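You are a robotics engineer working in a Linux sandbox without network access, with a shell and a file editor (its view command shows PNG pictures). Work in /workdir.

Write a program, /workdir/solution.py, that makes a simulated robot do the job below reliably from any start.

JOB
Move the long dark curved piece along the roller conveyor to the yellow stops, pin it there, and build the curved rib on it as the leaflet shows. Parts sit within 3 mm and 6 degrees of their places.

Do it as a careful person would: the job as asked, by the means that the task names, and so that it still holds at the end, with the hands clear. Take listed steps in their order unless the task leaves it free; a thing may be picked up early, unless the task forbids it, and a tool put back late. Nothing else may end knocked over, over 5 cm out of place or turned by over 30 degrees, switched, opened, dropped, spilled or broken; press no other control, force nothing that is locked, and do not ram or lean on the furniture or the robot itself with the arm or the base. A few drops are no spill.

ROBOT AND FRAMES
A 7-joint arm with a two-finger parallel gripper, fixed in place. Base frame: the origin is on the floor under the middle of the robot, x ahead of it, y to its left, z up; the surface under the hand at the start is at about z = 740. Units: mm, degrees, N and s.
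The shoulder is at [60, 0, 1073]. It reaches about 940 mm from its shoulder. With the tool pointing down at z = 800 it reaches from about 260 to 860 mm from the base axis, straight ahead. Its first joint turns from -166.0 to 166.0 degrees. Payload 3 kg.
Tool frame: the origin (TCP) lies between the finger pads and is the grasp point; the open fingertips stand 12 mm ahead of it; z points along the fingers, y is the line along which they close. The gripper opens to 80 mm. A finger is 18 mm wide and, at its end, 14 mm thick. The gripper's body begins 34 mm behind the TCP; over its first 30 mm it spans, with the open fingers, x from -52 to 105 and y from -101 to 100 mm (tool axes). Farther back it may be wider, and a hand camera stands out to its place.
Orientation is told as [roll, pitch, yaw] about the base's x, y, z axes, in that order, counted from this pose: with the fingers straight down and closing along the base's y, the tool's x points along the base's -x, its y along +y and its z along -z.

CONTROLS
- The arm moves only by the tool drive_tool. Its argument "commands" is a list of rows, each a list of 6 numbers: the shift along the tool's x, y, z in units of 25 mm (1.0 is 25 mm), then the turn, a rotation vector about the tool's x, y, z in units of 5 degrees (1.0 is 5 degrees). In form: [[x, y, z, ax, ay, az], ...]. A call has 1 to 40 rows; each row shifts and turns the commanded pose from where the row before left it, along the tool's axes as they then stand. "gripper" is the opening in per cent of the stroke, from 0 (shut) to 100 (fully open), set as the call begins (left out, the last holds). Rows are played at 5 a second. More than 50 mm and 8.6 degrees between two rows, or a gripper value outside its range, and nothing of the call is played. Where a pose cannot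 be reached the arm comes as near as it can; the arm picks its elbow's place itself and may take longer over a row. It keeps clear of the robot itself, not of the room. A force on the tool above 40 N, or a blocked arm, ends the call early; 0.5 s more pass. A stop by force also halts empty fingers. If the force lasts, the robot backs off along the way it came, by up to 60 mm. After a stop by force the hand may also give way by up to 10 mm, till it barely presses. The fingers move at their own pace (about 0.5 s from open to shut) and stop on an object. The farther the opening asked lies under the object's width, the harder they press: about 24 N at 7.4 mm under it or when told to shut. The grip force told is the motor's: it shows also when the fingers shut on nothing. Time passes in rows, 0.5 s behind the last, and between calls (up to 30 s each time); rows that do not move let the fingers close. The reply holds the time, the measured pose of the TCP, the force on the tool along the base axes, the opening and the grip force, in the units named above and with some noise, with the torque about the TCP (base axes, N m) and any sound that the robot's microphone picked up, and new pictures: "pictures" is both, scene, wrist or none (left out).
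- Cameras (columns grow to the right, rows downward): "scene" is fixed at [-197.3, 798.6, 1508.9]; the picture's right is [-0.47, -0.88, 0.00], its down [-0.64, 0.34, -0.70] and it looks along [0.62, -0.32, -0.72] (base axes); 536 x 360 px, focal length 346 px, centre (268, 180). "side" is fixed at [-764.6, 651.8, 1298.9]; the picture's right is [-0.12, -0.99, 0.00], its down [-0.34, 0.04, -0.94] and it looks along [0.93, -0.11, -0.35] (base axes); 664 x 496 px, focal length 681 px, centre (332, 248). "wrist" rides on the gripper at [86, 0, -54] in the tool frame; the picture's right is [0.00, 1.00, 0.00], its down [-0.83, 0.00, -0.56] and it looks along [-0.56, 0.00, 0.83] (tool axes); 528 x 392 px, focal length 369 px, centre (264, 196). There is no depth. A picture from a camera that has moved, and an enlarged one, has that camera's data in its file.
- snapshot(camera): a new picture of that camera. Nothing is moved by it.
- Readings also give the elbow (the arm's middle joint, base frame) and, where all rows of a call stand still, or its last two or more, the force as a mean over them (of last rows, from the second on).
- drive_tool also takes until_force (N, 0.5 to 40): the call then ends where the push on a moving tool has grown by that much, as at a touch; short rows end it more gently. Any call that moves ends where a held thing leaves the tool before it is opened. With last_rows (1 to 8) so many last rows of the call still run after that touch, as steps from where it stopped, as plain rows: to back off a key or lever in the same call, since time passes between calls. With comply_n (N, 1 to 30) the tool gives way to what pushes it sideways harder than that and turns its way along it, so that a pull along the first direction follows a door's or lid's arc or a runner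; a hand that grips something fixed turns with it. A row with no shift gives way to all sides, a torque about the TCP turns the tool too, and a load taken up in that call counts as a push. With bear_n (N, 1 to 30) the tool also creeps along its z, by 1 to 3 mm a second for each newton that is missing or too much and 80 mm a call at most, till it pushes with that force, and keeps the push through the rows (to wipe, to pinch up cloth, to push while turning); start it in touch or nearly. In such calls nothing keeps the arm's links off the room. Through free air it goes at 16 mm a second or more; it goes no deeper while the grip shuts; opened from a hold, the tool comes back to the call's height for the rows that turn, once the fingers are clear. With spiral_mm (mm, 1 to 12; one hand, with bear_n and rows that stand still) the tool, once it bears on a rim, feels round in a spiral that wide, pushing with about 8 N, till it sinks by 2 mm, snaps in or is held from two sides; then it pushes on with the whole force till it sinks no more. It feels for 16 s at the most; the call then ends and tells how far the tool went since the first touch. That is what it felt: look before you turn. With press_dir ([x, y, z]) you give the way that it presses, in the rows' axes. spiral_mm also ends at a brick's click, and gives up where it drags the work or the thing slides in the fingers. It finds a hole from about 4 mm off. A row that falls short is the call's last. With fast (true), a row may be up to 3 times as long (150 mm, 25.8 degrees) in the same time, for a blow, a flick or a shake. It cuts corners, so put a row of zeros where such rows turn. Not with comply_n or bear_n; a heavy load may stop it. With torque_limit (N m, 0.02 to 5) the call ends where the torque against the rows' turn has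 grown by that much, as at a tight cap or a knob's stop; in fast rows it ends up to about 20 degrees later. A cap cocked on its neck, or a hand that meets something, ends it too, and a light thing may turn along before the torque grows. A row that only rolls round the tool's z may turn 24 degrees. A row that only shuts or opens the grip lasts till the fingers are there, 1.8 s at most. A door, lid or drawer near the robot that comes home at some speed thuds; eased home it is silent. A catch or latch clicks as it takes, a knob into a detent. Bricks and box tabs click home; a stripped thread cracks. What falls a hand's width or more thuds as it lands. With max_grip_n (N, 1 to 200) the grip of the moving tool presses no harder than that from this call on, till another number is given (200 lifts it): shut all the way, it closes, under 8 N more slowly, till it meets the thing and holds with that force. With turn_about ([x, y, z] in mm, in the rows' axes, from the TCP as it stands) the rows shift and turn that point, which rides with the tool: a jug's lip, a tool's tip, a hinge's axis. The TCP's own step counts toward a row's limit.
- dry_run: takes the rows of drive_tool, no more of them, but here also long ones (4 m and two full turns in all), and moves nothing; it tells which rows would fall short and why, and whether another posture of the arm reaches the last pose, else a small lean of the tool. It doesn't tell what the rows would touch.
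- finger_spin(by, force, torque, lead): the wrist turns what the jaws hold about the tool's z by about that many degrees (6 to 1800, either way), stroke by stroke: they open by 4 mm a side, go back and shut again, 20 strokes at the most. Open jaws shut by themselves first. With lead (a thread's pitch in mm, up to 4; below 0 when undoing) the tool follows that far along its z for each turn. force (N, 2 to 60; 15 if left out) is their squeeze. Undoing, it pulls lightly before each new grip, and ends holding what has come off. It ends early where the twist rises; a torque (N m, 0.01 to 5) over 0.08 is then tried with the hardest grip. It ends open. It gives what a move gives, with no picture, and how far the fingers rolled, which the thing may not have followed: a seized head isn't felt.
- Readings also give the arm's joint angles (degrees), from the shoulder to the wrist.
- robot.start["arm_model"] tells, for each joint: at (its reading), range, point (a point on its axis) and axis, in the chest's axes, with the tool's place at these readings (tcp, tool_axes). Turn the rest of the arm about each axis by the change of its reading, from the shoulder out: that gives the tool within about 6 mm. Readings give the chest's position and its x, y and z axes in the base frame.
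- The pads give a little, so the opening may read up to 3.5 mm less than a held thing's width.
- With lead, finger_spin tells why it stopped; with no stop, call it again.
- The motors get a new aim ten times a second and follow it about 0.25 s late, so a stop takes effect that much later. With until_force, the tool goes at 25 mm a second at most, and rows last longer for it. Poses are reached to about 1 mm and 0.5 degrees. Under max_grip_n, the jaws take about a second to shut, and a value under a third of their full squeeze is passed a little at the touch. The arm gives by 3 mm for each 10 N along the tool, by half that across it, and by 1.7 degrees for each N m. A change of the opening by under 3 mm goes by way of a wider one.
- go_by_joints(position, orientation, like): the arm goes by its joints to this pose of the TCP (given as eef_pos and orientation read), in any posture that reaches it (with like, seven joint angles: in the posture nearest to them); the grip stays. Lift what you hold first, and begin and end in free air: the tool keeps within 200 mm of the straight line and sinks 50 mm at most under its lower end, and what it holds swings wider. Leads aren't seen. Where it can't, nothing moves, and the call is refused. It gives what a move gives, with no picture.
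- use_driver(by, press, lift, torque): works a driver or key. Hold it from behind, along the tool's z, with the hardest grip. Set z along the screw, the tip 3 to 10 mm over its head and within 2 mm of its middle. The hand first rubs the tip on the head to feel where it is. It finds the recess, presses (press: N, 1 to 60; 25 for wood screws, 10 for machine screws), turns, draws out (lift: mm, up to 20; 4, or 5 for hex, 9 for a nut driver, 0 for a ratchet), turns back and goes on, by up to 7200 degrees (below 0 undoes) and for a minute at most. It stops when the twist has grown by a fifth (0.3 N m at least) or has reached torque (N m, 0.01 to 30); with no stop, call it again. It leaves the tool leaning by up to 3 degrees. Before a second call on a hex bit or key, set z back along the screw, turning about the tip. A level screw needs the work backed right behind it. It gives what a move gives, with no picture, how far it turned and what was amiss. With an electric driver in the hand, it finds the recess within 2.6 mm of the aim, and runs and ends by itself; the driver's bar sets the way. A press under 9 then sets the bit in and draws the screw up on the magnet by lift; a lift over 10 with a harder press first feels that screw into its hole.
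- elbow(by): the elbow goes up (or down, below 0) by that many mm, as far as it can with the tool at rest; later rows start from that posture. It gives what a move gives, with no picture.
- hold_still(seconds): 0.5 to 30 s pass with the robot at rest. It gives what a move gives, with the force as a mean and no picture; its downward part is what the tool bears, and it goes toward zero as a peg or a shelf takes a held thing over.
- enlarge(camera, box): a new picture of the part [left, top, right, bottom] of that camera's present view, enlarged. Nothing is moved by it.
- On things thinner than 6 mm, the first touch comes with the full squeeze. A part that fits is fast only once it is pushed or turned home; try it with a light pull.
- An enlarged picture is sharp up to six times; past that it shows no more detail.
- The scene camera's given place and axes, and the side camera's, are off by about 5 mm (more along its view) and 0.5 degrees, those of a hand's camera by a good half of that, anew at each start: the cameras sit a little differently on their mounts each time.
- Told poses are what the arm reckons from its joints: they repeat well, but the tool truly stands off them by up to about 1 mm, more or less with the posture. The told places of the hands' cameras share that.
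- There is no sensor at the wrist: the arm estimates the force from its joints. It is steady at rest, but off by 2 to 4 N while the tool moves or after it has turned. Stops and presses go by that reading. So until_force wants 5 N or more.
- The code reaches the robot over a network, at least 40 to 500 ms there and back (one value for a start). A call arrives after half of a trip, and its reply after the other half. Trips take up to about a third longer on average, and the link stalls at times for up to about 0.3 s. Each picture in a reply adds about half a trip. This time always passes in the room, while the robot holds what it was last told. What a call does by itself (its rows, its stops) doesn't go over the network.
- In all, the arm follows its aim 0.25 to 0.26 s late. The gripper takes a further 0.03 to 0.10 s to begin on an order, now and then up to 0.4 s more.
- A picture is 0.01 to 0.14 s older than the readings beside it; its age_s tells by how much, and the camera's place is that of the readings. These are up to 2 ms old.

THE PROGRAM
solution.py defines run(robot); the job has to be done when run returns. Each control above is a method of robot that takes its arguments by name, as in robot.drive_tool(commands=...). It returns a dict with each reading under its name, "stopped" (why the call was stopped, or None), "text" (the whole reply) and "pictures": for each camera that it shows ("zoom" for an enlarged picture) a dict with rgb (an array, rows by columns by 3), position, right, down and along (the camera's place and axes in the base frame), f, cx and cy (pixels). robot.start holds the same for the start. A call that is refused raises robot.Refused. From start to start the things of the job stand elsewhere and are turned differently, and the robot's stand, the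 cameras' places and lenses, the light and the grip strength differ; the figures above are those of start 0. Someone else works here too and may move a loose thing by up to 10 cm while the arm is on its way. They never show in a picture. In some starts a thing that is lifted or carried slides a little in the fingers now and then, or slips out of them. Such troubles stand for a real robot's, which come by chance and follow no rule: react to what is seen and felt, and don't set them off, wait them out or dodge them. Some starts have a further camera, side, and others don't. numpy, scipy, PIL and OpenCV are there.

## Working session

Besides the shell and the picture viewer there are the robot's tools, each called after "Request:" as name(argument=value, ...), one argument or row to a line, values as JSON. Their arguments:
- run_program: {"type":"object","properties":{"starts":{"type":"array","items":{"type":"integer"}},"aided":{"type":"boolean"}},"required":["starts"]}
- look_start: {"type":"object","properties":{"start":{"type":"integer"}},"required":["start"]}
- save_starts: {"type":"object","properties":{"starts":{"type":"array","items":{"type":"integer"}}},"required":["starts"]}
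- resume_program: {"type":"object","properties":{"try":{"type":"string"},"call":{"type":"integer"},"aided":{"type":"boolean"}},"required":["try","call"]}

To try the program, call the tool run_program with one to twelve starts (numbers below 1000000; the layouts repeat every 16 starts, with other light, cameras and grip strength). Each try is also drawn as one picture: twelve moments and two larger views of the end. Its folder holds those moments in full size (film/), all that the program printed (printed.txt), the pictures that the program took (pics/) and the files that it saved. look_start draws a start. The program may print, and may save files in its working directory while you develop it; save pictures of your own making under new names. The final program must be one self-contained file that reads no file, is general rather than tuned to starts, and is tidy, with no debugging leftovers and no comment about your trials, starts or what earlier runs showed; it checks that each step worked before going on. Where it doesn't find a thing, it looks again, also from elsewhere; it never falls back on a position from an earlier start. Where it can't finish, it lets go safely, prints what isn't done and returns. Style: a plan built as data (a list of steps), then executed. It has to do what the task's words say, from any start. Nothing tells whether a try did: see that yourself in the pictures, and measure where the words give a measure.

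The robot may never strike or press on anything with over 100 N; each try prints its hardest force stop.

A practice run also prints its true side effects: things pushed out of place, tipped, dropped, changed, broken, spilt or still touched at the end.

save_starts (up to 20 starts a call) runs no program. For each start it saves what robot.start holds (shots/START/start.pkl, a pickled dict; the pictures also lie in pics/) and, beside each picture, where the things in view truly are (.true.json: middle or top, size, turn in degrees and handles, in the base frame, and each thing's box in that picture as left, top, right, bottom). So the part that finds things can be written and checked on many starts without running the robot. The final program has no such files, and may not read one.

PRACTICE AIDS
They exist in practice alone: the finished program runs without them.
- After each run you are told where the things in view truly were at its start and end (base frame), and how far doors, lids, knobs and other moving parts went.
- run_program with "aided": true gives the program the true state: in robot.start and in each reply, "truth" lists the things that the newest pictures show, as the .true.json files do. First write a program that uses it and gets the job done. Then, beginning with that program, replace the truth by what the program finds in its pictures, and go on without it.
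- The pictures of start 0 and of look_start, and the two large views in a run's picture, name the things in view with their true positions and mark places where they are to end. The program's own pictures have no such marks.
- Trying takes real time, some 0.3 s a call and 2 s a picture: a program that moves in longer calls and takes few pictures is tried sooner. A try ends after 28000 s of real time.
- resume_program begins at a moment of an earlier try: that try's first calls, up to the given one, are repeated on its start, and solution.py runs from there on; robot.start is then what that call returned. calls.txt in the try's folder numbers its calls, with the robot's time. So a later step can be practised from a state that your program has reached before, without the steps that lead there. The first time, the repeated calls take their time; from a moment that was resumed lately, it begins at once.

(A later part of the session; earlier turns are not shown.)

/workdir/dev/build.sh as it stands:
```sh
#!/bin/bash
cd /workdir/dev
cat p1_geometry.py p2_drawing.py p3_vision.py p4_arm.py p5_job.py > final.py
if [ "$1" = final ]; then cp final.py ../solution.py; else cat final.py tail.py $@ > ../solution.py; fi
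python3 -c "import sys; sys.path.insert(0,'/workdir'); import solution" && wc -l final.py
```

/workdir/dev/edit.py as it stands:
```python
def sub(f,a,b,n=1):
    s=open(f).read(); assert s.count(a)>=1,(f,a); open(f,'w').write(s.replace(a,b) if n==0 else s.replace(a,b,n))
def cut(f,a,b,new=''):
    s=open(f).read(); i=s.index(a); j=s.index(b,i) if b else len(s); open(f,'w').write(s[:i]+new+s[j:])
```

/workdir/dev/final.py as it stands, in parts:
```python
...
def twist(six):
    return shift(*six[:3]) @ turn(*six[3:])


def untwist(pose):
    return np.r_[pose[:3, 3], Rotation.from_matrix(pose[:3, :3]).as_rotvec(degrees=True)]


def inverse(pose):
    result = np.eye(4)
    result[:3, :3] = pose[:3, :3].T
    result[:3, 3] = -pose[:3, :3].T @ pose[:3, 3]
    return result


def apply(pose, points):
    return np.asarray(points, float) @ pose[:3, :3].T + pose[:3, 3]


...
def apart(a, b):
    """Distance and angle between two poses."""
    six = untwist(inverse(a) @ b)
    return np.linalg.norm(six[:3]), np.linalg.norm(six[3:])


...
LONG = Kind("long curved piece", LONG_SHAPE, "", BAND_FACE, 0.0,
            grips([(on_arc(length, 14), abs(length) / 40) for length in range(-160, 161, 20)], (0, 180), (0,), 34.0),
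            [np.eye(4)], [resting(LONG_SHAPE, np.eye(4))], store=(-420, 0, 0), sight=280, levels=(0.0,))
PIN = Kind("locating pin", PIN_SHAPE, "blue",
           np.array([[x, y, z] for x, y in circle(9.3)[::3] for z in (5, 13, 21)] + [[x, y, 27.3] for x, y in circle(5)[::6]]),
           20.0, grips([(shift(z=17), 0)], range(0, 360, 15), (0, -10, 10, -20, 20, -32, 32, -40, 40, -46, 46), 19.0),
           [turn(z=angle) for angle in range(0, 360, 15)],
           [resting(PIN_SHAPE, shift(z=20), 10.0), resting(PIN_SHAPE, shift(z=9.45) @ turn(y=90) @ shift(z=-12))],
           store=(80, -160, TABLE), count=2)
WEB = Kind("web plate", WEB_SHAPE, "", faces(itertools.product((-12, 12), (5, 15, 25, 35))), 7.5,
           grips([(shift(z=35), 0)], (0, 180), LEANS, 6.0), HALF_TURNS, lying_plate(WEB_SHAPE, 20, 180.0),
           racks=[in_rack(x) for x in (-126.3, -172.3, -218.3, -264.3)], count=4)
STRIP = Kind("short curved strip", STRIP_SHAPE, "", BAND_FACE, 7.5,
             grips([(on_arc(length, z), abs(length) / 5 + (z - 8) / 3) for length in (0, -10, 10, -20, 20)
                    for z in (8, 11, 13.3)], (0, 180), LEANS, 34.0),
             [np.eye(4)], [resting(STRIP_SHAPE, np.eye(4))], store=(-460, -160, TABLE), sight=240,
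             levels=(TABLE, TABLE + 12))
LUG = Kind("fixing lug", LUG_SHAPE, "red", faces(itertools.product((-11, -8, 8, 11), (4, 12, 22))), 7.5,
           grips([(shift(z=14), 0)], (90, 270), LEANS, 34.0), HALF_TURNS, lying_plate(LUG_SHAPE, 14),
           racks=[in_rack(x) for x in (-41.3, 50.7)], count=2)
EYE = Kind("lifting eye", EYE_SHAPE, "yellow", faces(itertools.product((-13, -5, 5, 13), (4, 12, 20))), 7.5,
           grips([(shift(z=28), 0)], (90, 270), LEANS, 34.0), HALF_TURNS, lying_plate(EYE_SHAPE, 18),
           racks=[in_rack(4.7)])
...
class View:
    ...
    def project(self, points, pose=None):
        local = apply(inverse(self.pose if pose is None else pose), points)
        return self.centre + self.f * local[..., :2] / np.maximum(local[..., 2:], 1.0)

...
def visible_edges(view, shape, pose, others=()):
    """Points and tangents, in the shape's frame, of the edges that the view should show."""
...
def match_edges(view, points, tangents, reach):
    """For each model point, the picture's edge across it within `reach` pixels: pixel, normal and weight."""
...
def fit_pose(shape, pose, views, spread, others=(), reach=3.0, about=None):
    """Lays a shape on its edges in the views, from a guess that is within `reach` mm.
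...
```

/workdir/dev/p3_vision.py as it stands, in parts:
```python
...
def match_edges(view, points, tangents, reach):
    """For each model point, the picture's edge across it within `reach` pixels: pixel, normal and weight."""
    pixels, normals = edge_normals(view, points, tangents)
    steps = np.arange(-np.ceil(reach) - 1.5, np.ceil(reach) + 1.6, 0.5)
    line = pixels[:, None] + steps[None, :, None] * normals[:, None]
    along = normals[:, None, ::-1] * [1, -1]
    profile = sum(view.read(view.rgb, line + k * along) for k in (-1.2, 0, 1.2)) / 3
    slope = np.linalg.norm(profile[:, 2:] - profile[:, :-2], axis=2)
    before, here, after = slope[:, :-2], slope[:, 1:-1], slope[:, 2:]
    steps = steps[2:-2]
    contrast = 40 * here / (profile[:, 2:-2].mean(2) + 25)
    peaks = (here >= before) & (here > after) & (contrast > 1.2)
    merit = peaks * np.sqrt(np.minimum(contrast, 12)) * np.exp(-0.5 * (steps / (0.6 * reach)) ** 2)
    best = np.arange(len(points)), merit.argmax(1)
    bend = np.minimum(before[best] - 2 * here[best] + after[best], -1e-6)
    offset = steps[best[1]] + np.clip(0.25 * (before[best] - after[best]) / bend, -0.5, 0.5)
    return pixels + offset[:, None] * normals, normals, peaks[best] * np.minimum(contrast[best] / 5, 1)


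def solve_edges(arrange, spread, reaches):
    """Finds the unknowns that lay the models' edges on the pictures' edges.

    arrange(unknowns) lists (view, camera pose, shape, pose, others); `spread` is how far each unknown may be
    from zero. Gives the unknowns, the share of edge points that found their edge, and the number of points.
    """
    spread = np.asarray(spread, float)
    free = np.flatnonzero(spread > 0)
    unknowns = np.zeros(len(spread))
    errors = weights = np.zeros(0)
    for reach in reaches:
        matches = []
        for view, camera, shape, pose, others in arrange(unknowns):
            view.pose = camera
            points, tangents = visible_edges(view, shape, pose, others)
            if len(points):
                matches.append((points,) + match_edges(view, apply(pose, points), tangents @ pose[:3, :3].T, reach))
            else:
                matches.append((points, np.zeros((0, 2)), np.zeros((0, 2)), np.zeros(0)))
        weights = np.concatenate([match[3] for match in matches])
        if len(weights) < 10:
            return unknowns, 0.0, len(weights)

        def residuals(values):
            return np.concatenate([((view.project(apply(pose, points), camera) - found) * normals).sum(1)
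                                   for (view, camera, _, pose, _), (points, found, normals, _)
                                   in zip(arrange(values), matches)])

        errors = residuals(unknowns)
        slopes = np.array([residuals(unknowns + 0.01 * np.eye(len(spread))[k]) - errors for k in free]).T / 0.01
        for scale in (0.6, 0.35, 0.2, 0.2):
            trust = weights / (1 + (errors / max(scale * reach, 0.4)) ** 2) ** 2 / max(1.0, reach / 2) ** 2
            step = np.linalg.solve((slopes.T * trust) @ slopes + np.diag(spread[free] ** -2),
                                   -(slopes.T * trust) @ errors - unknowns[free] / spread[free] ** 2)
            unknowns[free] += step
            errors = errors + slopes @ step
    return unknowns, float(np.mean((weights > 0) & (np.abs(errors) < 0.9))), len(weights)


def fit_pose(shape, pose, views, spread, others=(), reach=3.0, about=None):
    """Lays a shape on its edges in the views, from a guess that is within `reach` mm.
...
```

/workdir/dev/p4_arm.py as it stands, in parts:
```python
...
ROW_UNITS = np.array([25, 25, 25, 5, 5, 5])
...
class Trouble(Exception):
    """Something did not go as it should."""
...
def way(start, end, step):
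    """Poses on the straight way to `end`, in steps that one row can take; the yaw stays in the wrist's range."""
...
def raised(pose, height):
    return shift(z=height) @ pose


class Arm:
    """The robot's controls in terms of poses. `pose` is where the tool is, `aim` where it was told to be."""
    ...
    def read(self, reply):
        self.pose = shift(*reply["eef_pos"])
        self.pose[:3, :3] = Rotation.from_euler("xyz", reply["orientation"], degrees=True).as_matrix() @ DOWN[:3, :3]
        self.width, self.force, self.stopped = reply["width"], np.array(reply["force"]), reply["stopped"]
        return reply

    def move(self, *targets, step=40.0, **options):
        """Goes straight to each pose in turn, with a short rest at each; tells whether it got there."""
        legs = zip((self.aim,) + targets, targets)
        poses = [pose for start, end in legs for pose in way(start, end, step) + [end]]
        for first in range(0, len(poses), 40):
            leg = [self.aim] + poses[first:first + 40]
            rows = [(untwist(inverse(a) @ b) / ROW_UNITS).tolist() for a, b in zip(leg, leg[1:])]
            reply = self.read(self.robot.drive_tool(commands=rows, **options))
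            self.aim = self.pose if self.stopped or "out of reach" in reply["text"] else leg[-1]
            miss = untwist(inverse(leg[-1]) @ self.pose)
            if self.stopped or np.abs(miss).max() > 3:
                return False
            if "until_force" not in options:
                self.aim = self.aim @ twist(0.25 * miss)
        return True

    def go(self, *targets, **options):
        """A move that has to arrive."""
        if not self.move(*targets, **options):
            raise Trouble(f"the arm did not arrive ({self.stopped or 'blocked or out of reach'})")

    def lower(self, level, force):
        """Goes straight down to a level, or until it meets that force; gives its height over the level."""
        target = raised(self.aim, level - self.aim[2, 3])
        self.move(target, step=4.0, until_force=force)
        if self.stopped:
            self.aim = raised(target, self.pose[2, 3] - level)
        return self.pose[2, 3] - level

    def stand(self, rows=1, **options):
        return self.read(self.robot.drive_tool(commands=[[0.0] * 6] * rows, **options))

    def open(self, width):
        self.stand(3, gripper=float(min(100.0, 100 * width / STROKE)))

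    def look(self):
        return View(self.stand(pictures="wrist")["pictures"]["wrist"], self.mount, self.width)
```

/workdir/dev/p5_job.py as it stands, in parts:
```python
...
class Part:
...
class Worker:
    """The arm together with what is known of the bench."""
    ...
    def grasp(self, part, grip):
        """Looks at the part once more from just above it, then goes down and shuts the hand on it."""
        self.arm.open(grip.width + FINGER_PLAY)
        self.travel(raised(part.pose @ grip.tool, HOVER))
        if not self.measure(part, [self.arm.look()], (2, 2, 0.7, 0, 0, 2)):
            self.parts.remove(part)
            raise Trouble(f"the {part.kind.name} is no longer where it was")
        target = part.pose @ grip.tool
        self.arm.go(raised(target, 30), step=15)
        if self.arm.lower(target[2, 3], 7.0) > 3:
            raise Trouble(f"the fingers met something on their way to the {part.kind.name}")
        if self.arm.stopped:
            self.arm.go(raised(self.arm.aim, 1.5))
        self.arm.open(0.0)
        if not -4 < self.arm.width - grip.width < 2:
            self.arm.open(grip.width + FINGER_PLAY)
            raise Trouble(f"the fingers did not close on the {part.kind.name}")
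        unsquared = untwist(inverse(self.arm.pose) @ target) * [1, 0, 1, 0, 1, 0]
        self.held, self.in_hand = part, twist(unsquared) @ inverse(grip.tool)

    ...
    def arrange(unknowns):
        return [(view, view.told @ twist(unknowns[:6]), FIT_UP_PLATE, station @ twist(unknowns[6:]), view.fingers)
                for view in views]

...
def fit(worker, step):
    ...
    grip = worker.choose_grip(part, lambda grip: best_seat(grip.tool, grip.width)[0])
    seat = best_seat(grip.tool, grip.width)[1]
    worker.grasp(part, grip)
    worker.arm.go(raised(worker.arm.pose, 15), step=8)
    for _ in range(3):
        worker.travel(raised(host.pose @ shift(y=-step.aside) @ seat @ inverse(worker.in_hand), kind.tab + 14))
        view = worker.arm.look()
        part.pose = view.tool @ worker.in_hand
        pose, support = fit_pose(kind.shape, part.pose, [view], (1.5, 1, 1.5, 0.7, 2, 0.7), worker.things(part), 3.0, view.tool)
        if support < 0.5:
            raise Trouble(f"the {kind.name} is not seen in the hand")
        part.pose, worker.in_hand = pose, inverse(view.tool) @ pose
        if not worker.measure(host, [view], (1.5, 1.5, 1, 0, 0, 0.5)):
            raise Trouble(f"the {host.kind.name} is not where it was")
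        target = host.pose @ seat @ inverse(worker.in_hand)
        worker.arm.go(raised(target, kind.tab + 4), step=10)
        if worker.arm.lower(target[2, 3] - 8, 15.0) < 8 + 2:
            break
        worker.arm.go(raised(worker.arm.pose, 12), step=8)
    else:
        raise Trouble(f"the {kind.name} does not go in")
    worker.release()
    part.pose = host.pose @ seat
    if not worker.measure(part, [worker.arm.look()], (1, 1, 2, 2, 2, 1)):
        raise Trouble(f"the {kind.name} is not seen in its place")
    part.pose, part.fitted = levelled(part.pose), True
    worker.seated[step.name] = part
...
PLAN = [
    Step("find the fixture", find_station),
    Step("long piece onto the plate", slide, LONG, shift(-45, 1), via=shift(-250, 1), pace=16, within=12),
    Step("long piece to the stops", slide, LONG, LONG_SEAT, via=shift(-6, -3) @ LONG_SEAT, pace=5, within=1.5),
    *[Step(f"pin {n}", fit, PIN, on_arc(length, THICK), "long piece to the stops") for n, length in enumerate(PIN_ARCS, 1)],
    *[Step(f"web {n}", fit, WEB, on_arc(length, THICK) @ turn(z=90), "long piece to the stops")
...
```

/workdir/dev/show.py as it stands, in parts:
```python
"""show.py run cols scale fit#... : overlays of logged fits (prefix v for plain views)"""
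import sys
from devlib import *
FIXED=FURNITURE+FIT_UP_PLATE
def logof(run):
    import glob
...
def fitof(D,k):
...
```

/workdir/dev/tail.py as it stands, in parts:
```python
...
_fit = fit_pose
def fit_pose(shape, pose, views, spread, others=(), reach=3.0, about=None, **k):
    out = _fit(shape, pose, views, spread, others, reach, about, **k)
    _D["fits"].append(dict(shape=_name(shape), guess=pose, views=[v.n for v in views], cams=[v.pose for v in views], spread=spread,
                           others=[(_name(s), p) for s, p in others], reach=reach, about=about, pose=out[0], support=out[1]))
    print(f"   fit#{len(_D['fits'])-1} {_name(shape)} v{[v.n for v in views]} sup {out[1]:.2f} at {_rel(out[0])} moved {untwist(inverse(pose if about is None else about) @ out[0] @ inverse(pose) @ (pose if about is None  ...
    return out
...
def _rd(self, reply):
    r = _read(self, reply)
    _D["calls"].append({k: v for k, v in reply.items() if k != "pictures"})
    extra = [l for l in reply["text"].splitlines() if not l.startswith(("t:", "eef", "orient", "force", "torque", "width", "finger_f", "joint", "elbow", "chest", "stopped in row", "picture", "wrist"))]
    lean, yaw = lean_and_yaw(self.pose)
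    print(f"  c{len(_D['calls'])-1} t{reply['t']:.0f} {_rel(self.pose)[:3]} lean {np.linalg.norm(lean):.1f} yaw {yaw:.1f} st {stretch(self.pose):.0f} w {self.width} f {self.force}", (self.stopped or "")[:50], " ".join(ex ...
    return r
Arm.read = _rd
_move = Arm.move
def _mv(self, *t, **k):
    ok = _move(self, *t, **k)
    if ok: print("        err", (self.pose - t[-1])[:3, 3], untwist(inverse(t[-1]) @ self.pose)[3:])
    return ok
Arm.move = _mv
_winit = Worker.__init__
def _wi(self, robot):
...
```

```bash
cd /workdir; grep -v ' err ' runs/013*/printed.txt | sed -e 's/| joint angles.*\] | the tool/ the tool/' -e 's/| chest.*\]\] |//' | cut -c1-260
```

```text
  c0 t182 [629.8 468.5 841.1] lean 0.2 yaw 9.5 st 650 w 5.8 f [-1.7  0.2 -0.8]  
  c1 t182 [-31.18  27.31  53.13] lean 0.2 yaw 9.5 st 651 w 5.8 f [-1.1 -0.3 -0.1]  mean force: [-1.67, 0.08, -0.74]
  c2 t184 [-31.32  27.17  48.33] lean 0.4 yaw 9.5 st 652 w 5.8 f [ 0.1  0.7 -0.3] stopped in row 3: the force on the tool changed by 
  c3 t184 [-31.25  27.24  48.53] lean 0.4 yaw 9.5 st 652 w 5.8 f [-0.3  1.  -0.6]  mean force: [0.16, 0.98, -0.57]
  c4 t196 [-29.48  25.76  42.73] lean 1.8 yaw 9.9 st 649 w 5.8 f [-0.4  0.1 -0.8] stopped in row 2: it sank and bears again, or is h mean force: [-0.04, 0.48, 5.93] the tool went since the first touch: [0.2, -2.0, 0.1]
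SPIRAL 0 0 {'bear_n': 12, 'spiral_mm': 3} 11.699999999999989 e: 24.1  the tool went since the first touch: [0.2, -2.0, 0.1]  stopped in row 2: it sank and bears again, or is held from two sides; the commanded pose is now the measured one
  c5 t197 [-29.34  25.47  54.23] lean 1.8 yaw 9.9 st 647 w 5.8 f [ 1.1 -1.5 -1.4]  
true [ 1.41 -1.78 10.19 -1.5  -0.49 -0.31]
  c6 t198 [-30.54  26.53  52.73] lean 0.4 yaw 9.7 st 649 w 5.8 f [ 1.4 -1.  -2.2]  
  c7 t200 [-30.82  26.53  42.33] lean 0.4 yaw 9.7 st 650 w 5.8 f [-1.7 -0.8  1.9] stopped in row 6: the force on the tool changed by 
PLAIN 0 0 real [-0.25 -0.44] height -0.4 [-0.25 -0.2 ]
  c8 t201 [-30.82  25.97  52.73] lean 0.4 yaw 9.7 st 649 w 5.8 f [-0.9  0.4 -3. ]  
  c9 t202 [-30.9   26.04  52.43] lean 0.4 yaw 9.2 st 649 w 5.8 f [-0.6  0.5 -2.3]  
  c10 t204 [-30.82  26.39  42.53] lean 0.4 yaw 9.2 st 650 w 5.8 f [-0.9  0.2  5. ] stopped in row 6: the force on the tool changed by 
PLAIN 0.7 0 real [ 0.22 -0.06] height -0.2 [-0.11 -0.19]
  c11 t205 [-30.82  26.25  52.73] lean 0.4 yaw 9.2 st 649 w 5.8 f [0.1 0.7 2.3]  
  c12 t206 [-30.4   25.26  52.83] lean 0.4 yaw 9.3 st 648 w 5.8 f [ 0.8 -0.2  2.7]  
  c13 t208 [-30.68  25.54  42.43] lean 0.3 yaw 9.7 st 648 w 5.8 f [-1.2  1.2  0.4] stopped in row 7: the force on the tool changed by 
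PLAIN 1.4 0 real [ 1.03 -0.5 ] height -0.3 [ 0.74 -0.27]
  c14 t209 [-30.61  25.33  52.73] lean 0.2 yaw 9.7 st 648 w 5.8 f [ 0.9  1.9 -2.3]  
  c15 t210 [-31.25  27.95  51.93] lean 0.2 yaw 9.7 st 650 w 5.8 f [ 0.   0.4 -2.9]  
  c16 t212 [-31.04  28.87  49.93] lean 0.6 yaw 9.7 st 650 w 5.8 f [0.1 1.1 1. ] stopped in row 5: the force on the tool changed by 
PLAIN -0.7 0 real [-1.71  0.16] height 7.2 [-2.61 -0.12]
  c17 t213 [-30.75  27.59  52.73] lean 0.1 yaw 9.7 st 650 w 5.8 f [-1.2  0.9  0.1]  
  c18 t214 [-31.11  28.51  52.43] lean 0.1 yaw 9.7 st 651 w 5.8 f [-0.8  1.8  0.3]  
  c19 t215 [-30.47  29.43  49.73] lean 0.1 yaw 9.7 st 652 w 5.8 f [-0.1 -0.5  2.6] stopped in row 5: the force on the tool changed by 
PLAIN -1.4 0 real [-2.27 -0.01] height 7.0 [-3.14 -0.72]
  c20 t216 [-30.9   28.3   52.83] lean 0.1 yaw 9.7 st 651 w 5.8 f [ 0.1 -0.4 -1.7]  
  c21 t217 [-31.6   26.32  52.53] lean 0.5 yaw 9.7 st 649 w 5.8 f [-0.8 -0.2  0.2]  
  c22 t219 [-31.11  26.53  42.53] lean 0.4 yaw 9.7 st 650 w 5.8 f [ 0.6 -1.4  0.4] stopped in row 6: the force on the tool changed by 
PLAIN 0 0.7 real [-0.11  0.63] height -0.2 [-0.27  0.09]
  c23 t220 [-31.39  26.25  52.13] lean 0.5 yaw 9.7 st 650 w 5.8 f [ 1.2 -1.3 -1.8]  
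  c24 t221 [-32.31  26.04  52.93] lean 0.5 yaw 9.6 st 649 w 5.8 f [ 1.7 -0.9 -1.6]  
  c25 t223 [-31.6   26.74  48.93] lean 0.4 yaw 9.7 st 650 w 5.8 f [-1.5 -1.4  1.2] stopped in row 5: the force on the tool changed by 
PLAIN 0 1.4 real [0.12 1.35] height 6.2 [-0.53  0.59]
  c26 t224 [-32.52  26.53  53.13] lean 0.5 yaw 9.6 st 649 w 5.8 f [ 0.  -0.9 -2.3]  
  c27 t225 [-30.61  26.6   52.63] lean 0.2 yaw 9.2 st 649 w 5.8 f [-0.2 -0.8 -1.5]  
  c28 t226 [-30.97  26.39  48.03] lean 0.1 yaw 9.2 st 649 w 5.8 f [-1.2 -0.1 -0.1] stopped in row 5: the force on the tool changed by 
PLAIN 0 -0.7 real [-0.33 -0.38] height 5.3 [-0.13 -0.03]
  c29 t227 [-30.54  26.67  53.43] lean 0.2 yaw 9.2 st 649 w 5.8 f [1.5 0.1 0.1]  
  c30 t228 [-29.69  26.67  53.03] lean 0.2 yaw 9.3 st 649 w 5.8 f [0.8 0.2 0.1]  
  c31 t230 [-29.27  27.24  49.93] lean 0.2 yaw 9.3 st 650 w 5.8 f [-0.2  1.   0.6] stopped in row 5: the force on the tool changed by 
PLAIN 0 -1.4 real [-0.34 -1.3 ] height 7.2 [-0.87 -1.77]
  c32 t231 [-29.41  26.11  52.13] lean 0.2 yaw 9.3 st 649 w 5.8 f [-0.6  0.  -1.7]  
  c33 t232 [-31.03  23.35  53.33] lean 0.2 yaw 9.7 st 646 w 5.8 f [-0.6  0.5 -2.2]  
  c34 t233 [-31.03  23.49  50.03] lean 0.2 yaw 9.7 st 646 w 5.8 f [-0.4  0.4  0.2] stopped in row 3: the force on the tool changed by 
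  c35 t234 [-31.03  23.49  50.03] lean 0.2 yaw 9.7 st 646 w 5.8 f [-0.2  0.4 -0.4]  mean force: [-0.24, 0.46, -0.25]
  c36 t237 [-31.11  24.98  42.53] lean 0.3 yaw 9.7 st 648 w 5.8 f [-0.4  0.2  2.5] stopped in row 2: it sank and bears again, or is h mean force: [-1.09, -0.55, 6.78] the tool went since the first touch: [0.9, 1.1, -7.4]
SPIRAL 2.5 0 {'bear_n': 12, 'spiral_mm': 4} 3.3000000000000114 : 23.6  the tool went since the first touch: [0.9, 1.1, -7.4]  stopped in row 2: it sank and bears again, or is held from two sides; the commanded pose is now the measured one
  c37 t238 [-31.25  24.83  54.13] lean 0.3 yaw 9.7 st 647 w 5.8 f [ 0.3  0.6 -0.2]  
  c38 t239 [-32.59  27.03  53.13] lean 0.4 yaw 9.5 st 650 w 5.8 f [-0.4 -1.5 -0.5]  
  c39 t240 [-32.45  27.17  50.13] lean 0.4 yaw 9.6 st 650 w 5.8 f [-1.2  0.1  1.9] stopped in row 3: the force on the tool changed by 
  c40 t241 [-32.45  27.17  50.13] lean 0.4 yaw 9.6 st 650 w 5.8 f [-1.2  0.1  1.9]  mean force: [-1.22, 0.08, 2.01]
  c41 t245 [-31.95  25.26  42.43] lean 0.2 yaw 9.6 st 648 w 5.8 f [0.5 0.4 1.4] stopped in row 2: it sank and bears again, or is h mean force: [-0.85, -0.46, 8.57] the tool went since the first touch: [-1.1, -2.0, -7.4]
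SPIRAL -1 2 {'bear_n': 12, 'spiral_mm': 4} 3.700000000000017 23.9  the tool went since the first touch: [-1.1, -2.0, -7.4]  stopped in row 2: it sank and bears again, or is held from two sides; the commanded pose is now the measured one
  c42 t246 [-32.17  25.19  54.53] lean 0.2 yaw 9.5 st 647 w 5.8 f [ 0.5  2.3 -0.5]  
  c43 t247 [-30.75  25.75  52.53] lean 0.4 yaw 9.6 st 649 w 5.8 f [-0.2  1.6  0.9]  
  c44 t249 [-30.68  25.68  42.83] lean 0.4 yaw 9.6 st 649 w 5.8 f [-0.7 -0.7  0.6] stopped in row 5: the force on the tool changed by 
  c45 t250 [-30.68  25.68  42.83] lean 0.4 yaw 9.6 st 649 w 5.8 f [-0.3 -0.7  0.6]  mean force: [-0.43, -0.74, 0.56]
  c46 t250 [-30.68  25.68  42.73] lean 0.3 yaw 9.6 st 649 w 5.8 f [-4.8 -4.6 12.5]  mean force: [-4.06, -3.91, 9.86]
SPIRAL 1.3 0 {'bear_n': 15, 'comply_n': 2} 1.0 7.1, 830.9] | orientation: [0.3, -0.1, 49.0] | force: [-4.8, -4.6, 12.5] | mean force: [-4.06, -3.91, 9.86] | torque: [0.06, 0.08, 0.21] | width: 5.8 | finger_force: 24.5 | joint angles: [31.2, 51.1, 10.9, 77.7, -
  c47 t252 [-31.11  25.68  46.63] lean 0.4 yaw 9.6 st 649 w 5.8 f [ 0.1 -0.8 -1.1]  
Traceback (most recent call last):
  File "solution.py", line 1060, in run
    _run(robot)
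    ~~~~^^^^^^^
  File "solution.py", line 1087, in _run
    sp(2.5,0,bear_n=12,spiral_mm=4); sp(-1,2,bear_n=12,spiral_mm=4); sp(1.3,0,bear_n=15,comply_n=2); sp(0,0,bear_n=12,spiral_mm=4)
                                                                     ~~^^^^^^^^^^^^^^^^^^^^^^^^^^^^
  File "solution.py", line 1077, in sp
    A.go(raised(A.aim,12),step=6)
    ~~~~^^^^^^^^^^^^^^^^^^^^^^^^^
  File "solution.py", line 681, in go
    raise Trouble(f"the arm did not arrive ({self.stopped or 'blocked or out of reach'})")
<run_path>.Trouble: the arm did not arrive (blocked or out of reach)

........................................................................................................................................................................................................
........................................................................................................................................................................................................
........................................................................................................................................................................................................
TROUBLES None cpu 1 calls 48 views 0
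```

```bash
cd /workdir/dev; cat > m9.py <<'E'
from show import *
np.set_printoptions(precision=2,suppress=True,linewidth=170)
D=logof('011')
for k in range(len(D['fits'])):
    f,vs,shape,oth=fitof(D,k)
    if f['support']<.72: continue
    v=vs[-1]; out=[]
    for g in (1,1.6,2.2):
        pic=D['views'][f['views'][-1]][0]
        v.rgb=cv2.GaussianBlur((128*(np.asarray(pic['rgb'],np.float32)/128)**g),(0,0),.7)
        P,su=fit_pose(shape,f['guess'],[v],f['spread'],oth,f['reach'],f['about'])
        p,t=visible_edges(v,shape,P,oth+v.fingers); W=apply(P,p)
        q,n,w=match_edges(v,W,t@P[:3,:3].T,1.6); e=((q-v.project(W))*n).sum(1)
        a=v.read(v.rgb,(q+2*n)[None])[0].mean(1); b=v.read(v.rgb,(q-2*n)[None])[0].mean(1); c=(a-b)/(a+b)
        ok=(w>.5)&(abs(e)<1)
        ab=f['guess'] if f['about'] is None else f['about']
        out.append(f"g{g} sup {su:.2f} bias {np.mean(e[ok]*np.sign(c[ok])):+.2f} rms {e[ok].std():.2f} {untwist(inverse(ab)@P@inverse(f['guess'])@ab)[[0,1,2,4]]}")
    print(k,f['shape'][:4],' | '.join(out))
E
python3 m9.py
```

```text
0 FIT_ g1 sup 0.97 bias -0.11 rms 0.30 [-0.18 -0.14  1.79  0.  ] | g1.6 sup 0.96 bias -0.04 rms 0.27 [-0.14 -0.08  1.62  0.  ] | g2.2 sup 0.96 bias -0.00 rms 0.28 [-0.14 -0.03  1.53  0.  ]
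1 LONG g1 sup 0.90 bias -0.18 rms 0.36 [-0.5   0.61  0.09 -0.29] | g1.6 sup 0.91 bias -0.17 rms 0.37 [-0.46  0.58  0.2  -0.29] | g2.2 sup 0.92 bias -0.16 rms 0.36 [-0.44  0.56  0.28 -0.3 ]
5 LONG g1 sup 0.91 bias -0.20 rms 0.37 [-0.04  0.06  0.22  0.11] | g1.6 sup 0.92 bias -0.19 rms 0.37 [-0.03  0.04  0.26  0.12] | g2.2 sup 0.92 bias -0.17 rms 0.38 [-0.02  0.03  0.3   0.13]
6 LONG g1 sup 0.91 bias -0.20 rms 0.43 [-0.28 -0.13 -0.44  0.  ] | g1.6 sup 0.92 bias -0.20 rms 0.43 [-0.16 -0.17 -0.35  0.  ] | g2.2 sup 0.92 bias -0.17 rms 0.43 [-0.12 -0.19 -0.3   0.  ]
7 LONG g1 sup 0.93 bias -0.19 rms 0.36 [ 0.53  1.34 -0.32  0.  ] | g1.6 sup 0.93 bias -0.17 rms 0.35 [ 0.54  1.32 -0.25  0.  ] | g2.2 sup 0.93 bias -0.15 rms 0.35 [ 0.53  1.3  -0.19  0.  ]
8 LONG g1 sup 0.98 bias -0.10 rms 0.29 [-0.71 -0.21 -0.5   0.  ] | g1.6 sup 0.96 bias -0.09 rms 0.28 [-0.59 -0.21 -0.42  0.  ] | g2.2 sup 0.96 bias -0.08 rms 0.28 [-0.55 -0.21 -0.36  0.  ]
9 LONG g1 sup 0.95 bias -0.21 rms 0.35 [1.07 0.69 0.03 0.  ] | g1.6 sup 0.95 bias -0.18 rms 0.36 [1.05 0.66 0.11 0.  ] | g2.2 sup 0.95 bias -0.16 rms 0.36 [1.04 0.63 0.16 0.  ]
10 PIN_ g1 sup 0.90 bias -0.05 rms 0.21 [ 0.67 -0.67 -1.14 -0.5 ] | g1.6 sup 0.87 bias +0.03 rms 0.26 [ 0.64 -0.55 -1.05 -0.42] | g2.2 sup 0.76 bias +0.03 rms 0.22 [ 0.54 -0.44 -0.55 -0.11]
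11 PIN_ g1 sup 0.74 bias +0.03 rms 0.28 [ 0.57 -0.32 -0.22  0.74] | g1.6 sup 0.69 bias +0.05 rms 0.25 [ 0.34 -0.34 -0.11  1.11] | g2.2 sup 0.68 bias +0.03 rms 0.20 [ 0.21 -0.35 -0.06  1.34]
22 PIN_ g1 sup 0.97 bias -0.05 rms 0.22 [ 2.15  1.52 -3.06  2.19] | g1.6 sup 0.98 bias +0.01 rms 0.21 [ 1.48  1.2  -2.12  2.19] | g2.2 sup 0.97 bias +0.13 rms 0.28 [ 0.87  0.86 -1.32  2.2 ]
23 PIN_ g1 sup 0.96 bias -0.10 rms 0.31 [ 1.34  1.23 -2.5   0.69] | g1.6 sup 0.98 bias +0.02 rms 0.30 [ 0.35  0.5  -1.15  0.54] | g2.2 sup 0.97 bias +0.00 rms 0.34 [ 0.05  0.35 -0.78  0.65]
24 PIN_ g1 sup 0.93 bias -0.06 rms 0.38 [ 0.16  0.5  -0.81  0.  ] | g1.6 sup 0.90 bias -0.01 rms 0.31 [-0.02  0.26 -0.59  0.  ] | g2.2 sup 0.91 bias +0.03 rms 0.28 [-0.15  0.12 -0.4   0.  ]
25 PIN_ g1 sup 0.78 bias -0.05 rms 0.32 [-0.12  0.01 -0.15 -0.6 ] | g1.6 sup 0.79 bias -0.03 rms 0.30 [-0.09  0.02 -0.15 -0.47] | g2.2 sup 0.74 bias +0.03 rms 0.27 [ 0.04  0.03 -0.24 -0.53]
26 LONG g1 sup 0.94 bias -0.19 rms 0.38 [-0.25  0.4  -0.54  0.  ] | g1.6 sup 0.93 bias -0.16 rms 0.37 [-0.25  0.4  -0.52  0.  ] | g2.2 sup 0.91 bias -0.16 rms 0.35 [-0.26  0.39 -0.49  0.  ]
27 PIN_ g1 sup 0.80 bias -0.02 rms 0.38 [-0.54  0.49 -1.61 -0.83] | g1.6 sup 0.76 bias -0.09 rms 0.36 [-0.82  0.47 -1.36 -0.47] | g2.2 sup 0.83 bias -0.13 rms 0.43 [-0.97  0.43 -1.2  -0.43]
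28 PIN_ g1 sup 0.83 bias -0.04 rms 0.35 [ 0.01  0.51 -0.24  0.  ] | g1.6 sup 0.85 bias -0.01 rms 0.34 [-0.11  0.43 -0.22  0.  ] | g2.2 sup 0.83 bias +0.00 rms 0.31 [-0.21  0.36 -0.16  0.  ]
29 PIN_ g1 sup 0.88 bias -0.03 rms 0.27 [ 0.03 -0.04 -0.31  0.01] | g1.6 sup 0.87 bias -0.02 rms 0.29 [ 0.06 -0.02 -0.28  0.02] | g2.2 sup 0.81 bias +0.02 rms 0.30 [ 0.06 -0.02 -0.29  0.17]
30 LONG g1 sup 0.90 bias -0.10 rms 0.33 [-0.37  0.58 -0.91  0.  ] | g1.6 sup 0.91 bias -0.12 rms 0.34 [-0.37  0.53 -0.83  0.  ] | g2.2 sup 0.89 bias -0.13 rms 0.36 [-0.36  0.49 -0.77  0.  ]
31 PIN_ g1 sup 0.92 bias -0.20 rms 0.45 [-0.48 -0.21 -0.53  0.36] | g1.6 sup 0.95 bias -0.19 rms 0.42 [-0.5  -0.19 -0.46  0.4 ] | g2.2 sup 0.98 bias -0.13 rms 0.38 [-0.56 -0.17 -0.35  0.35]
32 WEB_ g1 sup 0.91 bias -0.18 rms 0.36 [ 0.25 -0.36 -0.02  0.  ] | g1.6 sup 0.92 bias -0.17 rms 0.37 [ 0.24 -0.36 -0.02  0.  ] | g2.2 sup 0.94 bias -0.12 rms 0.38 [ 0.23 -0.36 -0.01  0.  ]
33 WEB_ g1 sup 0.95 bias -0.10 rms 0.36 [ 0.13  0.08 -0.55 -0.05] | g1.6 sup 0.95 bias -0.07 rms 0.37 [ 0.01  0.08 -0.44  0.  ] | g2.2 sup 0.95 bias +0.00 rms 0.37 [-0.04  0.08 -0.41  0.03]
34 LONG g1 sup 0.95 bias -0.18 rms 0.34 [-0.23 -0.83  0.89  0.  ] | g1.6 sup 0.95 bias -0.17 rms 0.34 [-0.23 -0.85  0.92  0.  ] | g2.2 sup 0.94 bias -0.16 rms 0.34 [-0.24 -0.86  0.94  0.  ]
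35 WEB_ g1 sup 0.92 bias -0.16 rms 0.25 [-0.68 -0.05  0.87  0.24] | g1.6 sup 0.94 bias -0.10 rms 0.22 [-0.61  0.02  0.83  0.21] | g2.2 sup 0.94 bias -0.06 rms 0.23 [-0.2   0.05  0.71 -0.14]
36 WEB_ g1 sup 0.87 bias -0.18 rms 0.38 [ 0.24 -0.5  -0.14  0.  ] | g1.6 sup 0.86 bias -0.16 rms 0.39 [ 0.24 -0.49 -0.13  0.  ] | g2.2 sup 0.89 bias -0.15 rms 0.39 [ 0.23 -0.48 -0.12  0.  ]
37 WEB_ g1 sup 0.92 bias -0.22 rms 0.38 [ 0.76  0.06 -0.93 -0.45] | g1.6 sup 0.92 bias -0.12 rms 0.33 [ 0.72  0.04 -0.89 -0.44] | g2.2 sup 0.94 bias -0.09 rms 0.34 [ 0.66  0.04 -0.84 -0.42]
38 LONG g1 sup 0.98 bias -0.17 rms 0.35 [-0.28  0.14  0.03  0.  ] | g1.6 sup 0.97 bias -0.15 rms 0.33 [-0.34  0.08  0.12  0.  ] | g2.2 sup 0.97 bias -0.16 rms 0.34 [-0.36  0.05  0.16  0.  ]
39 WEB_ g1 sup 0.89 bias -0.09 rms 0.28 [ 0.58  0.   -0.69 -0.16] | g1.6 sup 0.93 bias -0.07 rms 0.34 [ 0.4  -0.01 -0.52 -0.05] | g2.2 sup 0.95 bias -0.05 rms 0.35 [ 0.27 -0.01 -0.4   0.01]
40 LONG g1 sup 0.97 bias -0.17 rms 0.34 [ 0.31 -0.03  0.1   0.  ] | g1.6 sup 0.97 bias -0.18 rms 0.36 [ 0.25 -0.08  0.17  0.  ] | g2.2 sup 0.96 bias -0.17 rms 0.34 [ 0.22 -0.11  0.22  0.  ]
41 WEB_ g1 sup 0.84 bias -0.05 rms 0.27 [ 0.34 -0.01 -0.34 -0.23] | g1.6 sup 0.85 bias -0.04 rms 0.26 [ 0.15 -0.01 -0.17 -0.13] | g2.2 sup 0.92 bias +0.01 rms 0.29 [ 0.12 -0.01  0.06 -0.56]
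42 LONG g1 sup 0.97 bias -0.17 rms 0.35 [ 0.05  0.   -0.08  0.  ] | g1.6 sup 0.97 bias -0.16 rms 0.35 [ 0.03 -0.03 -0.02  0.  ] | g2.2 sup 0.96 bias -0.16 rms 0.34 [-0.03 -0.07  0.04  0.  ]
```

```bash
cd /workdir/dev; python3 - <<'E'
from edit import *
f='p3_vision.py'
sub(f,'''pixels: pixel, normal and weight."""''','''pixels.

    Gives its pixel, its normal (toward the brighter side) and a weight.
    """''')
sub(f,'''    return pixels + offset[:, None] * normals, normals, peaks[best] * np.minimum(contrast[best] / 5, 1)''',
'''    rising = (profile[:, 4:] - profile[:, :-4]).sum(2)[best] > 0
    return (pixels + offset[:, None] * normals, np.where(rising[:, None], normals, -normals),
            peaks[best] * np.minimum(contrast[best] / 5, 1))''')
cut(f,'def solve_edges','def fit_pose','''def solve_edges(arrange, spread, reaches):
    """Finds the unknowns that lay the models' edges on the pictures' edges.

    arrange(unknowns) lists (view, camera pose, shape, pose, others); `spread` is how far each unknown may be
    from zero. One more unknown takes up the fraction of a pixel by which bright faces look too large.
    Gives the unknowns, the share of edge points that found their edge, and the number of points.
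    """
    spread = np.r_[spread, 0.5]
    free = np.flatnonzero(spread > 0)
    unknowns = np.zeros(len(spread))
    errors = weights = np.zeros(0)
    for reach in reaches:
        matches = []
        for view, camera, shape, pose, others in arrange(unknowns[:-1]):
            view.pose = camera
            points, tangents = visible_edges(view, shape, pose, others)
            if len(points):
                matches.append((points,) + match_edges(view, apply(pose, points), tangents @ pose[:3, :3].T, reach))
            else:
                matches.append((points, np.zeros((0, 2)), np.zeros((0, 2)), np.zeros(0)))
        weights = np.concatenate([match[3] for match in matches])
        if len(weights) < 10:
            return unknowns[:-1], 0.0, len(weights)

        def residuals(values):
            return np.concatenate([((view.project(apply(pose, points), camera) - found) * normals).sum(1)
                                   for (view, camera, _, pose, _), (points, found, normals, _)
                                   in zip(arrange(values[:-1]), matches)]) + values[-1]

        errors = residuals(unknowns)
        slopes = np.array([residuals(unknowns + 0.01 * np.eye(len(spread))[k]) - errors for k in free]).T / 0.01
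        for scale in (0.6, 0.35, 0.2, 0.2):
            trust = weights / (1 + (errors / max(scale * reach, 0.4)) ** 2) ** 2 / max(1.0, reach / 2) ** 2
            step = np.linalg.solve((slopes.T * trust) @ slopes + np.diag(spread[free] ** -2),
                                   -(slopes.T * trust) @ errors - unknowns[free] / spread[free] ** 2)
            unknowns[free] += step
            errors = errors + slopes @ step
    return unknowns[:-1], float(np.mean((weights > 0) & (np.abs(errors) < 0.9))), len(weights)


''')
f='p4_arm.py'
cut(f,'    def move(','    def stand(','''    def move(self, *targets, step=40.0, **options):
        """Goes straight to each pose in turn, with a short rest at each, until something stops it."""
        legs = zip((self.aim,) + targets, targets)
        poses = [pose for start, end in legs for pose in way(start, end, step) + [end]]
        for first in range(0, len(poses), 40):
            leg = [self.aim] + poses[first:first + 40]
            rows = [(untwist(inverse(a) @ b) / ROW_UNITS).tolist() for a, b in zip(leg, leg[1:])]
            reply = self.read(self.robot.drive_tool(commands=rows, **options))
            if self.stopped or "out of reach" in reply["text"]:
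                self.aim = self.pose
                return
            self.aim = leg[-1]

    def go(self, *targets, **options):
        """A move through free air; it has to arrive. What it misses by tells where the aim truly lies."""
        self.move(*targets, **options)
        if not self.stopped and max(apart(self.pose, targets[-1])) > 2.5 and np.linalg.norm(self.force) < 8:
            self.aim = self.pose
            self.move(targets[-1], **options)
        if self.stopped or max(apart(self.pose, targets[-1])) > 2.5:
            raise Trouble(f"the arm did not arrive ({self.stopped or 'blocked or out of reach'})")
        self.aim = self.aim @ twist(0.25 * untwist(inverse(self.aim) @ self.pose))

    def lower(self, level, force):
        """Goes straight down to a level, or until it meets that force."""
        target = raised(self.aim, level - self.aim[2, 3])
        self.move(target, step=4.0, until_force=force)
        if self.stopped:
            self.aim = raised(target, self.pose[2, 3] - level)

    def feel_in(self):
        """Bears straight down and feels round for the hole."""
        self.stand(2, bear_n=12.0, spiral_mm=3.5, press_dir=(-self.pose[2, :3]).tolist())
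        self.aim = self.pose

''')
f='p5_job.py'
sub(f,"        if self.arm.lower(target[2, 3], 7.0) > 3:","        self.arm.lower(target[2, 3], 7.0)\n        if self.arm.pose[2, 3] > target[2, 3] + 3:")
sub(f,'''        if worker.arm.lower(target[2, 3] - 8, 15.0) < 8 + 2:
            break
''','''        worker.arm.lower(target[2, 3] - 12, 14.0)
        if worker.arm.pose[2, 3] > target[2, 3] + 1.5:
            worker.arm.feel_in()
        if worker.arm.pose[2, 3] < target[2, 3] + 2:
            break
''')
sub(f,"(1.5, 1, 1.5, 0.7, 2, 0.7)","(0.6, 0.6, 1.5, 0.5, 1, 0.5)")
sub('tail.py','''_move = Arm.move
def _mv(self, *t, **k):
    ok = _move(self, *t, **k)
    if ok: print("        err", (self.pose - t[-1])[:3, 3], untwist(inverse(t[-1]) @ self.pose)[3:])
    return ok
Arm.move = _mv
''','')
sub('tail.py','"elbow", "chest",','"elbow", "chest", "mean force",')
E
cat > res.py <<'E'
"""res.py run 'step name' -> x_res.py with the state at that step; prints the call to resume from"""
import sys
from show import *
D=logof(sys.argv[1]); names=[n for n,_ in D['states']]; st=dict(D['states'][::-1])[sys.argv[2]]
L=lambda a: 'np.array(%r)'%np.round(a,7).tolist()
open('x_res.py','w').write(f'''
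_KINDS={{k.name:k for k in (LONG,PIN,WEB,STRIP,LUG,EYE)}}
_wi0=Worker.__init__
def _wi1(self,robot):
    _wi0(self,robot); self.arm.mount={L(st['mount'])}; self.station={L(st['station'])}
    self.parts=[{', '.join('Part(_KINDS[%r],%s,%r)'%(k,L(p),f) for k,p,f in st['parts'])}]
    self.seated={{k:self.parts[i] for k,i in {st['seated']!r}.items()}}
Worker.__init__=_wi1
PLAN[:]=PLAN[[s.name for s in PLAN].index({sys.argv[2]!r}):]
''')
print('call',st['call'])
E
python3 m9.py | cut -d'|' -f1 | grep -E 'WEB|PIN'; python3 res.py 011 'web 2'; ./build.sh x_res.py
```

```text
10 PIN_ g1 sup 0.90 bias -0.11 rms 0.20 [ 0.51 -0.4  -0.34 -0.47] 
11 PIN_ g1 sup 0.92 bias +0.46 rms 0.41 [ 1.2  -0.73 -0.99 -1.24] 
22 PIN_ g1 sup 0.97 bias -0.11 rms 0.22 [ 1.86  1.39 -2.72  2.32] 
23 PIN_ g1 sup 0.96 bias -0.14 rms 0.31 [ 1.15  1.17 -2.48  1.05] 
24 PIN_ g1 sup 0.89 bias -0.20 rms 0.37 [-0.05  0.32 -0.63  0.  ] 
25 PIN_ g1 sup 0.78 bias -0.03 rms 0.33 [-0.13  0.01 -0.15 -0.61] 
27 PIN_ g1 sup 0.93 bias -0.43 rms 0.36 [-1.28  0.44 -0.84 -0.01] 
28 PIN_ g1 sup 0.85 bias -0.21 rms 0.30 [-0.09  0.52 -0.35  0.  ] 
29 PIN_ g1 sup 0.88 bias -0.07 rms 0.31 [ 0.07 -0.02 -0.34  0.08] 
31 PIN_ g1 sup 0.95 bias -0.38 rms 0.38 [-0.53 -0.09 -0.21  0.25] 
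32 WEB_ g1 sup 0.95 bias -0.20 rms 0.32 [ 0.25 -0.38 -0.14  0.  ] 
33 WEB_ g1 sup 0.96 bias -0.16 rms 0.36 [-0.08  0.1  -0.41 -0.12] 
35 WEB_ g1 sup 0.91 bias -0.23 rms 0.19 [-0.56 -0.03  0.34  0.66] 
36 WEB_ g1 sup 0.87 bias -0.21 rms 0.34 [ 0.4  -0.49 -0.32  0.  ] 
37 WEB_ g1 sup 0.93 bias -0.31 rms 0.28 [ 0.23  0.04 -0.45 -0.42] 
39 WEB_ g1 sup 0.92 bias -0.21 rms 0.28 [-0.07  0.   -0.08  0.01] 
41 WEB_ g1 sup 0.88 bias -0.17 rms 0.25 [-0.05 -0.01  0.02 -0.19] 
call 90
1014 final.py
```

Request:
resume_program(
  try="011_start0",
  call=90,
)

```text
start 0: the program ran to its end; ended at 344 s after 102 calls; force stops 0; side effects: none; picture: runs/014_start0/film.png
truly, at the start (base frame, mm): long dark curved piece middle [327.0, 730.0, 792.0], turned -45.0 degrees; short curved strip middle [153.0, 597.0, 744.0], turned -50.0 degrees; web plate middle [333.0, 501.0, 771.0], turned 45.0 degrees; web plate middle [366.0, 469.0, 771.0], turned 45.0 degrees; web plate middle [398.0, 436.0, 771.0], turned 45.0 degrees; web plate middle [431.0, 404.0, 771.0], turned 45.0 degrees; fixing lug middle [491.0, 344.0, 764.0], turned 45.0 degrees; lifting eye middle [523.0, 311.0, 773.0], turned 45.0 degrees; fixing lug middle [556.0, 278.0, 764.0], turned 45.0 degrees; locating pin middle [623.0, 265.0, 764.0], turned -60.0 degrees; locating pin middle [556.0, 178.0, 764.0], turned -176.0 degrees
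truly, at the end (base frame, mm): long dark curved piece middle [641.0, 435.0, 792.0], turned -45.0 degrees; short curved strip middle [647.0, 441.0, 840.0], turned -45.0 degrees; web plate middle [712.0, 372.0, 816.0], turned 33.0 degrees; web plate middle [674.0, 423.0, 816.0], turned 41.0 degrees; web plate middle [629.0, 468.0, 816.0], turned 49.0 degrees; web plate middle [578.0, 507.0, 816.0], turned 57.0 degrees; fixing lug middle [605.0, 489.0, 857.0], turned -36.0 degrees; lifting eye middle [653.0, 446.0, 866.0], turned -45.0 degrees; fixing lug middle [695.0, 398.0, 857.0], turned -53.0 degrees; locating pin middle [741.0, 319.0, 800.0], turned -65.0 degrees; locating pin middle [525.0, 535.0, 800.0], turned -156.0 degrees; conveyor roller middle [484.0, 590.0, 776.0], turned to 1507.5 degrees (shut 0.0, open 360.0); curved rib leaflet middle [760.0, 703.0, 873.0], turned -49.0 degrees; conveyor roller middle [456.0, 619.0, 776.0], turned to 787.6 degrees (shut 0.0, open 360.0); conveyor roller middle [428.0, 647.0, 776.0], turned to 744.7 degrees (shut 0.0, open 360.0); conveyor roller middle [400.0, 675.0, 776.0], turned to 753.7 degrees (shut 0.0, open 360.0)
truly, parts that move: conveyor roller turns from 0 (shut) to 360 (open) degrees: 0 at the start, 0 to 1507.5 on the way, 1507.5 at the end; conveyor roller turns from 0 (shut) to 360 (open) degrees: 0 at the start, -0.3 to 787.6 on the way, 787.6 at the end; conveyor roller turns from 0 (shut) to 360 (open) degrees: 0 at the start, 0 to 744.7 on the way, 744.7 at the end; conveyor roller turns from 0 (shut) to 360 (open) degrees: 0 at the start, 0 to 1507.5 on the way, 1507.5 at the end; conveyor roller turns from 0 (shut) to 360 (open) degrees: -0 at the start, -0.1 to 753.7 on the way, 753.7 at the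 end; conveyor roller turns from 0 (shut) to 360 (open) degrees: -0 at the start, -0.5 to 763 on the way, 763 at the end; conveyor roller turns from 0 (shut) to 360 (open) degrees: -0 at the start, -0.8 to 748.6 on the way, 748.6 at the end; conveyor roller turns from 0 (shut) to 360 (open) degrees: -0.4 at the start, -0.4 to 616.2 on the way, 616.2 at the end
  0.13 -8.27] moved [0.36 0.36 0.34 0.38 0.15 0.35]
== lifting eye (call 88, cpu 19)
  c89 t322 [ 64.61  23.42 119.96] lean 0.3 yaw 4.3 st 662 w 47.5 f [-1.6 -1.2 -0.6]  
  c90 t326 [   5.13 -158.66   39.96] lean 0.3 yaw 101.0 st 472 w 47.5 f [-2.1 -2.1  0.3]  
  c91 t327 [   5.06 -158.59   39.86] lean 0.3 yaw 100.9 st 472 w 47.5 f [-1.7 -2.   0.1]  
   fit#32 EYE_SHAPE v[21] sup 0.96 at [   4.71 -159.34  -37.45    0.      0.     89.85] moved [ 0.16 -0.01 -0.15  0.    0.   -0.15]
  c92 t328 [   5.62 -158.3    19.36] lean 0.3 yaw 101.1 st 474 w 47.5 f [-0.5 -2.1 -0.5]  
  c93 t330 [   5.41 -158.23  -10.04] lean 0.3 yaw 101.0 st 479 w 47.5 f [-3.2 -1.3  2.1]  
  c94 t332 [   5.41 -158.94   -9.84] lean 0.2 yaw 101.1 st 478 w 33.7 f [-4.5 -2.6  2.9]  
  c95 t333 [   5.83 -158.23    4.46] lean 0.3 yaw 101.1 st 477 w 33.7 f [-1.6  0.1 -2.9]  
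  c96 t337 [  0.61  27.94 105.26] lean 0.2 yaw 7.6 st 655 w 33.7 f [-1.4  0.4 -0.5]  
  c97 t338 [  0.47  27.94 105.46] lean 0.2 yaw 7.7 st 655 w 33.7 f [-1.3  0.8 -0.9]  
   fit#33 EYE_SHAPE v[22] sup 0.98 at [ 0.35 29.46 77.86  0.24  0.07 -0.18] moved [-0.48  0.02  0.04 -0.23 -0.01 -0.03]
   fit#34 STRIP_SHAPE v[22] sup 0.90 at [ 0.31 27.99 48.15  0.    0.   -0.  ] moved [-0.14 -0.19  0.2   0.    0.    0.46]
  c98 t339 [ 0.89 26.96 95.76] lean 0.2 yaw 7.8 st 654 w 33.7 f [-0.4  0.7 -0.5]  
  c99 t341 [ 0.68 27.31 83.16] lean 0.2 yaw 7.7 st 654 w 33.7 f [ 0.1 -0.2  1.7] stopped in row 7: the force on the tool changed by 
  c100 t342 [ 0.68 27.31 83.16] lean 0.2 yaw 7.7 st 654 w 47.7 f [ 0.8 -0.3  0.8]  
  c101 t344 [  0.75  27.66 133.06] lean 0.2 yaw 7.7 st 656 w 47.7 f [ 0.   0.5 -0.8]  
  c102 t344 [  0.68  27.73 132.96] lean 0.2 yaw 7.7 st 656 w 47.7 f [-0.2  0.6 -0.6]  
   fit#35 EYE_SHAPE v[23] sup 0.92 at [ 0.72 28.14 55.27 -0.1  -0.09 -0.41] moved [ 0.41  0.15 -0.89 -0.1  -0.09 -0.4 ]
........................................................................................................................................................................................................
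........................................................................................................................................................................................................
........................................................................................................................................................................................................
TROUBLES None cpu 20 calls 103 views 24
```

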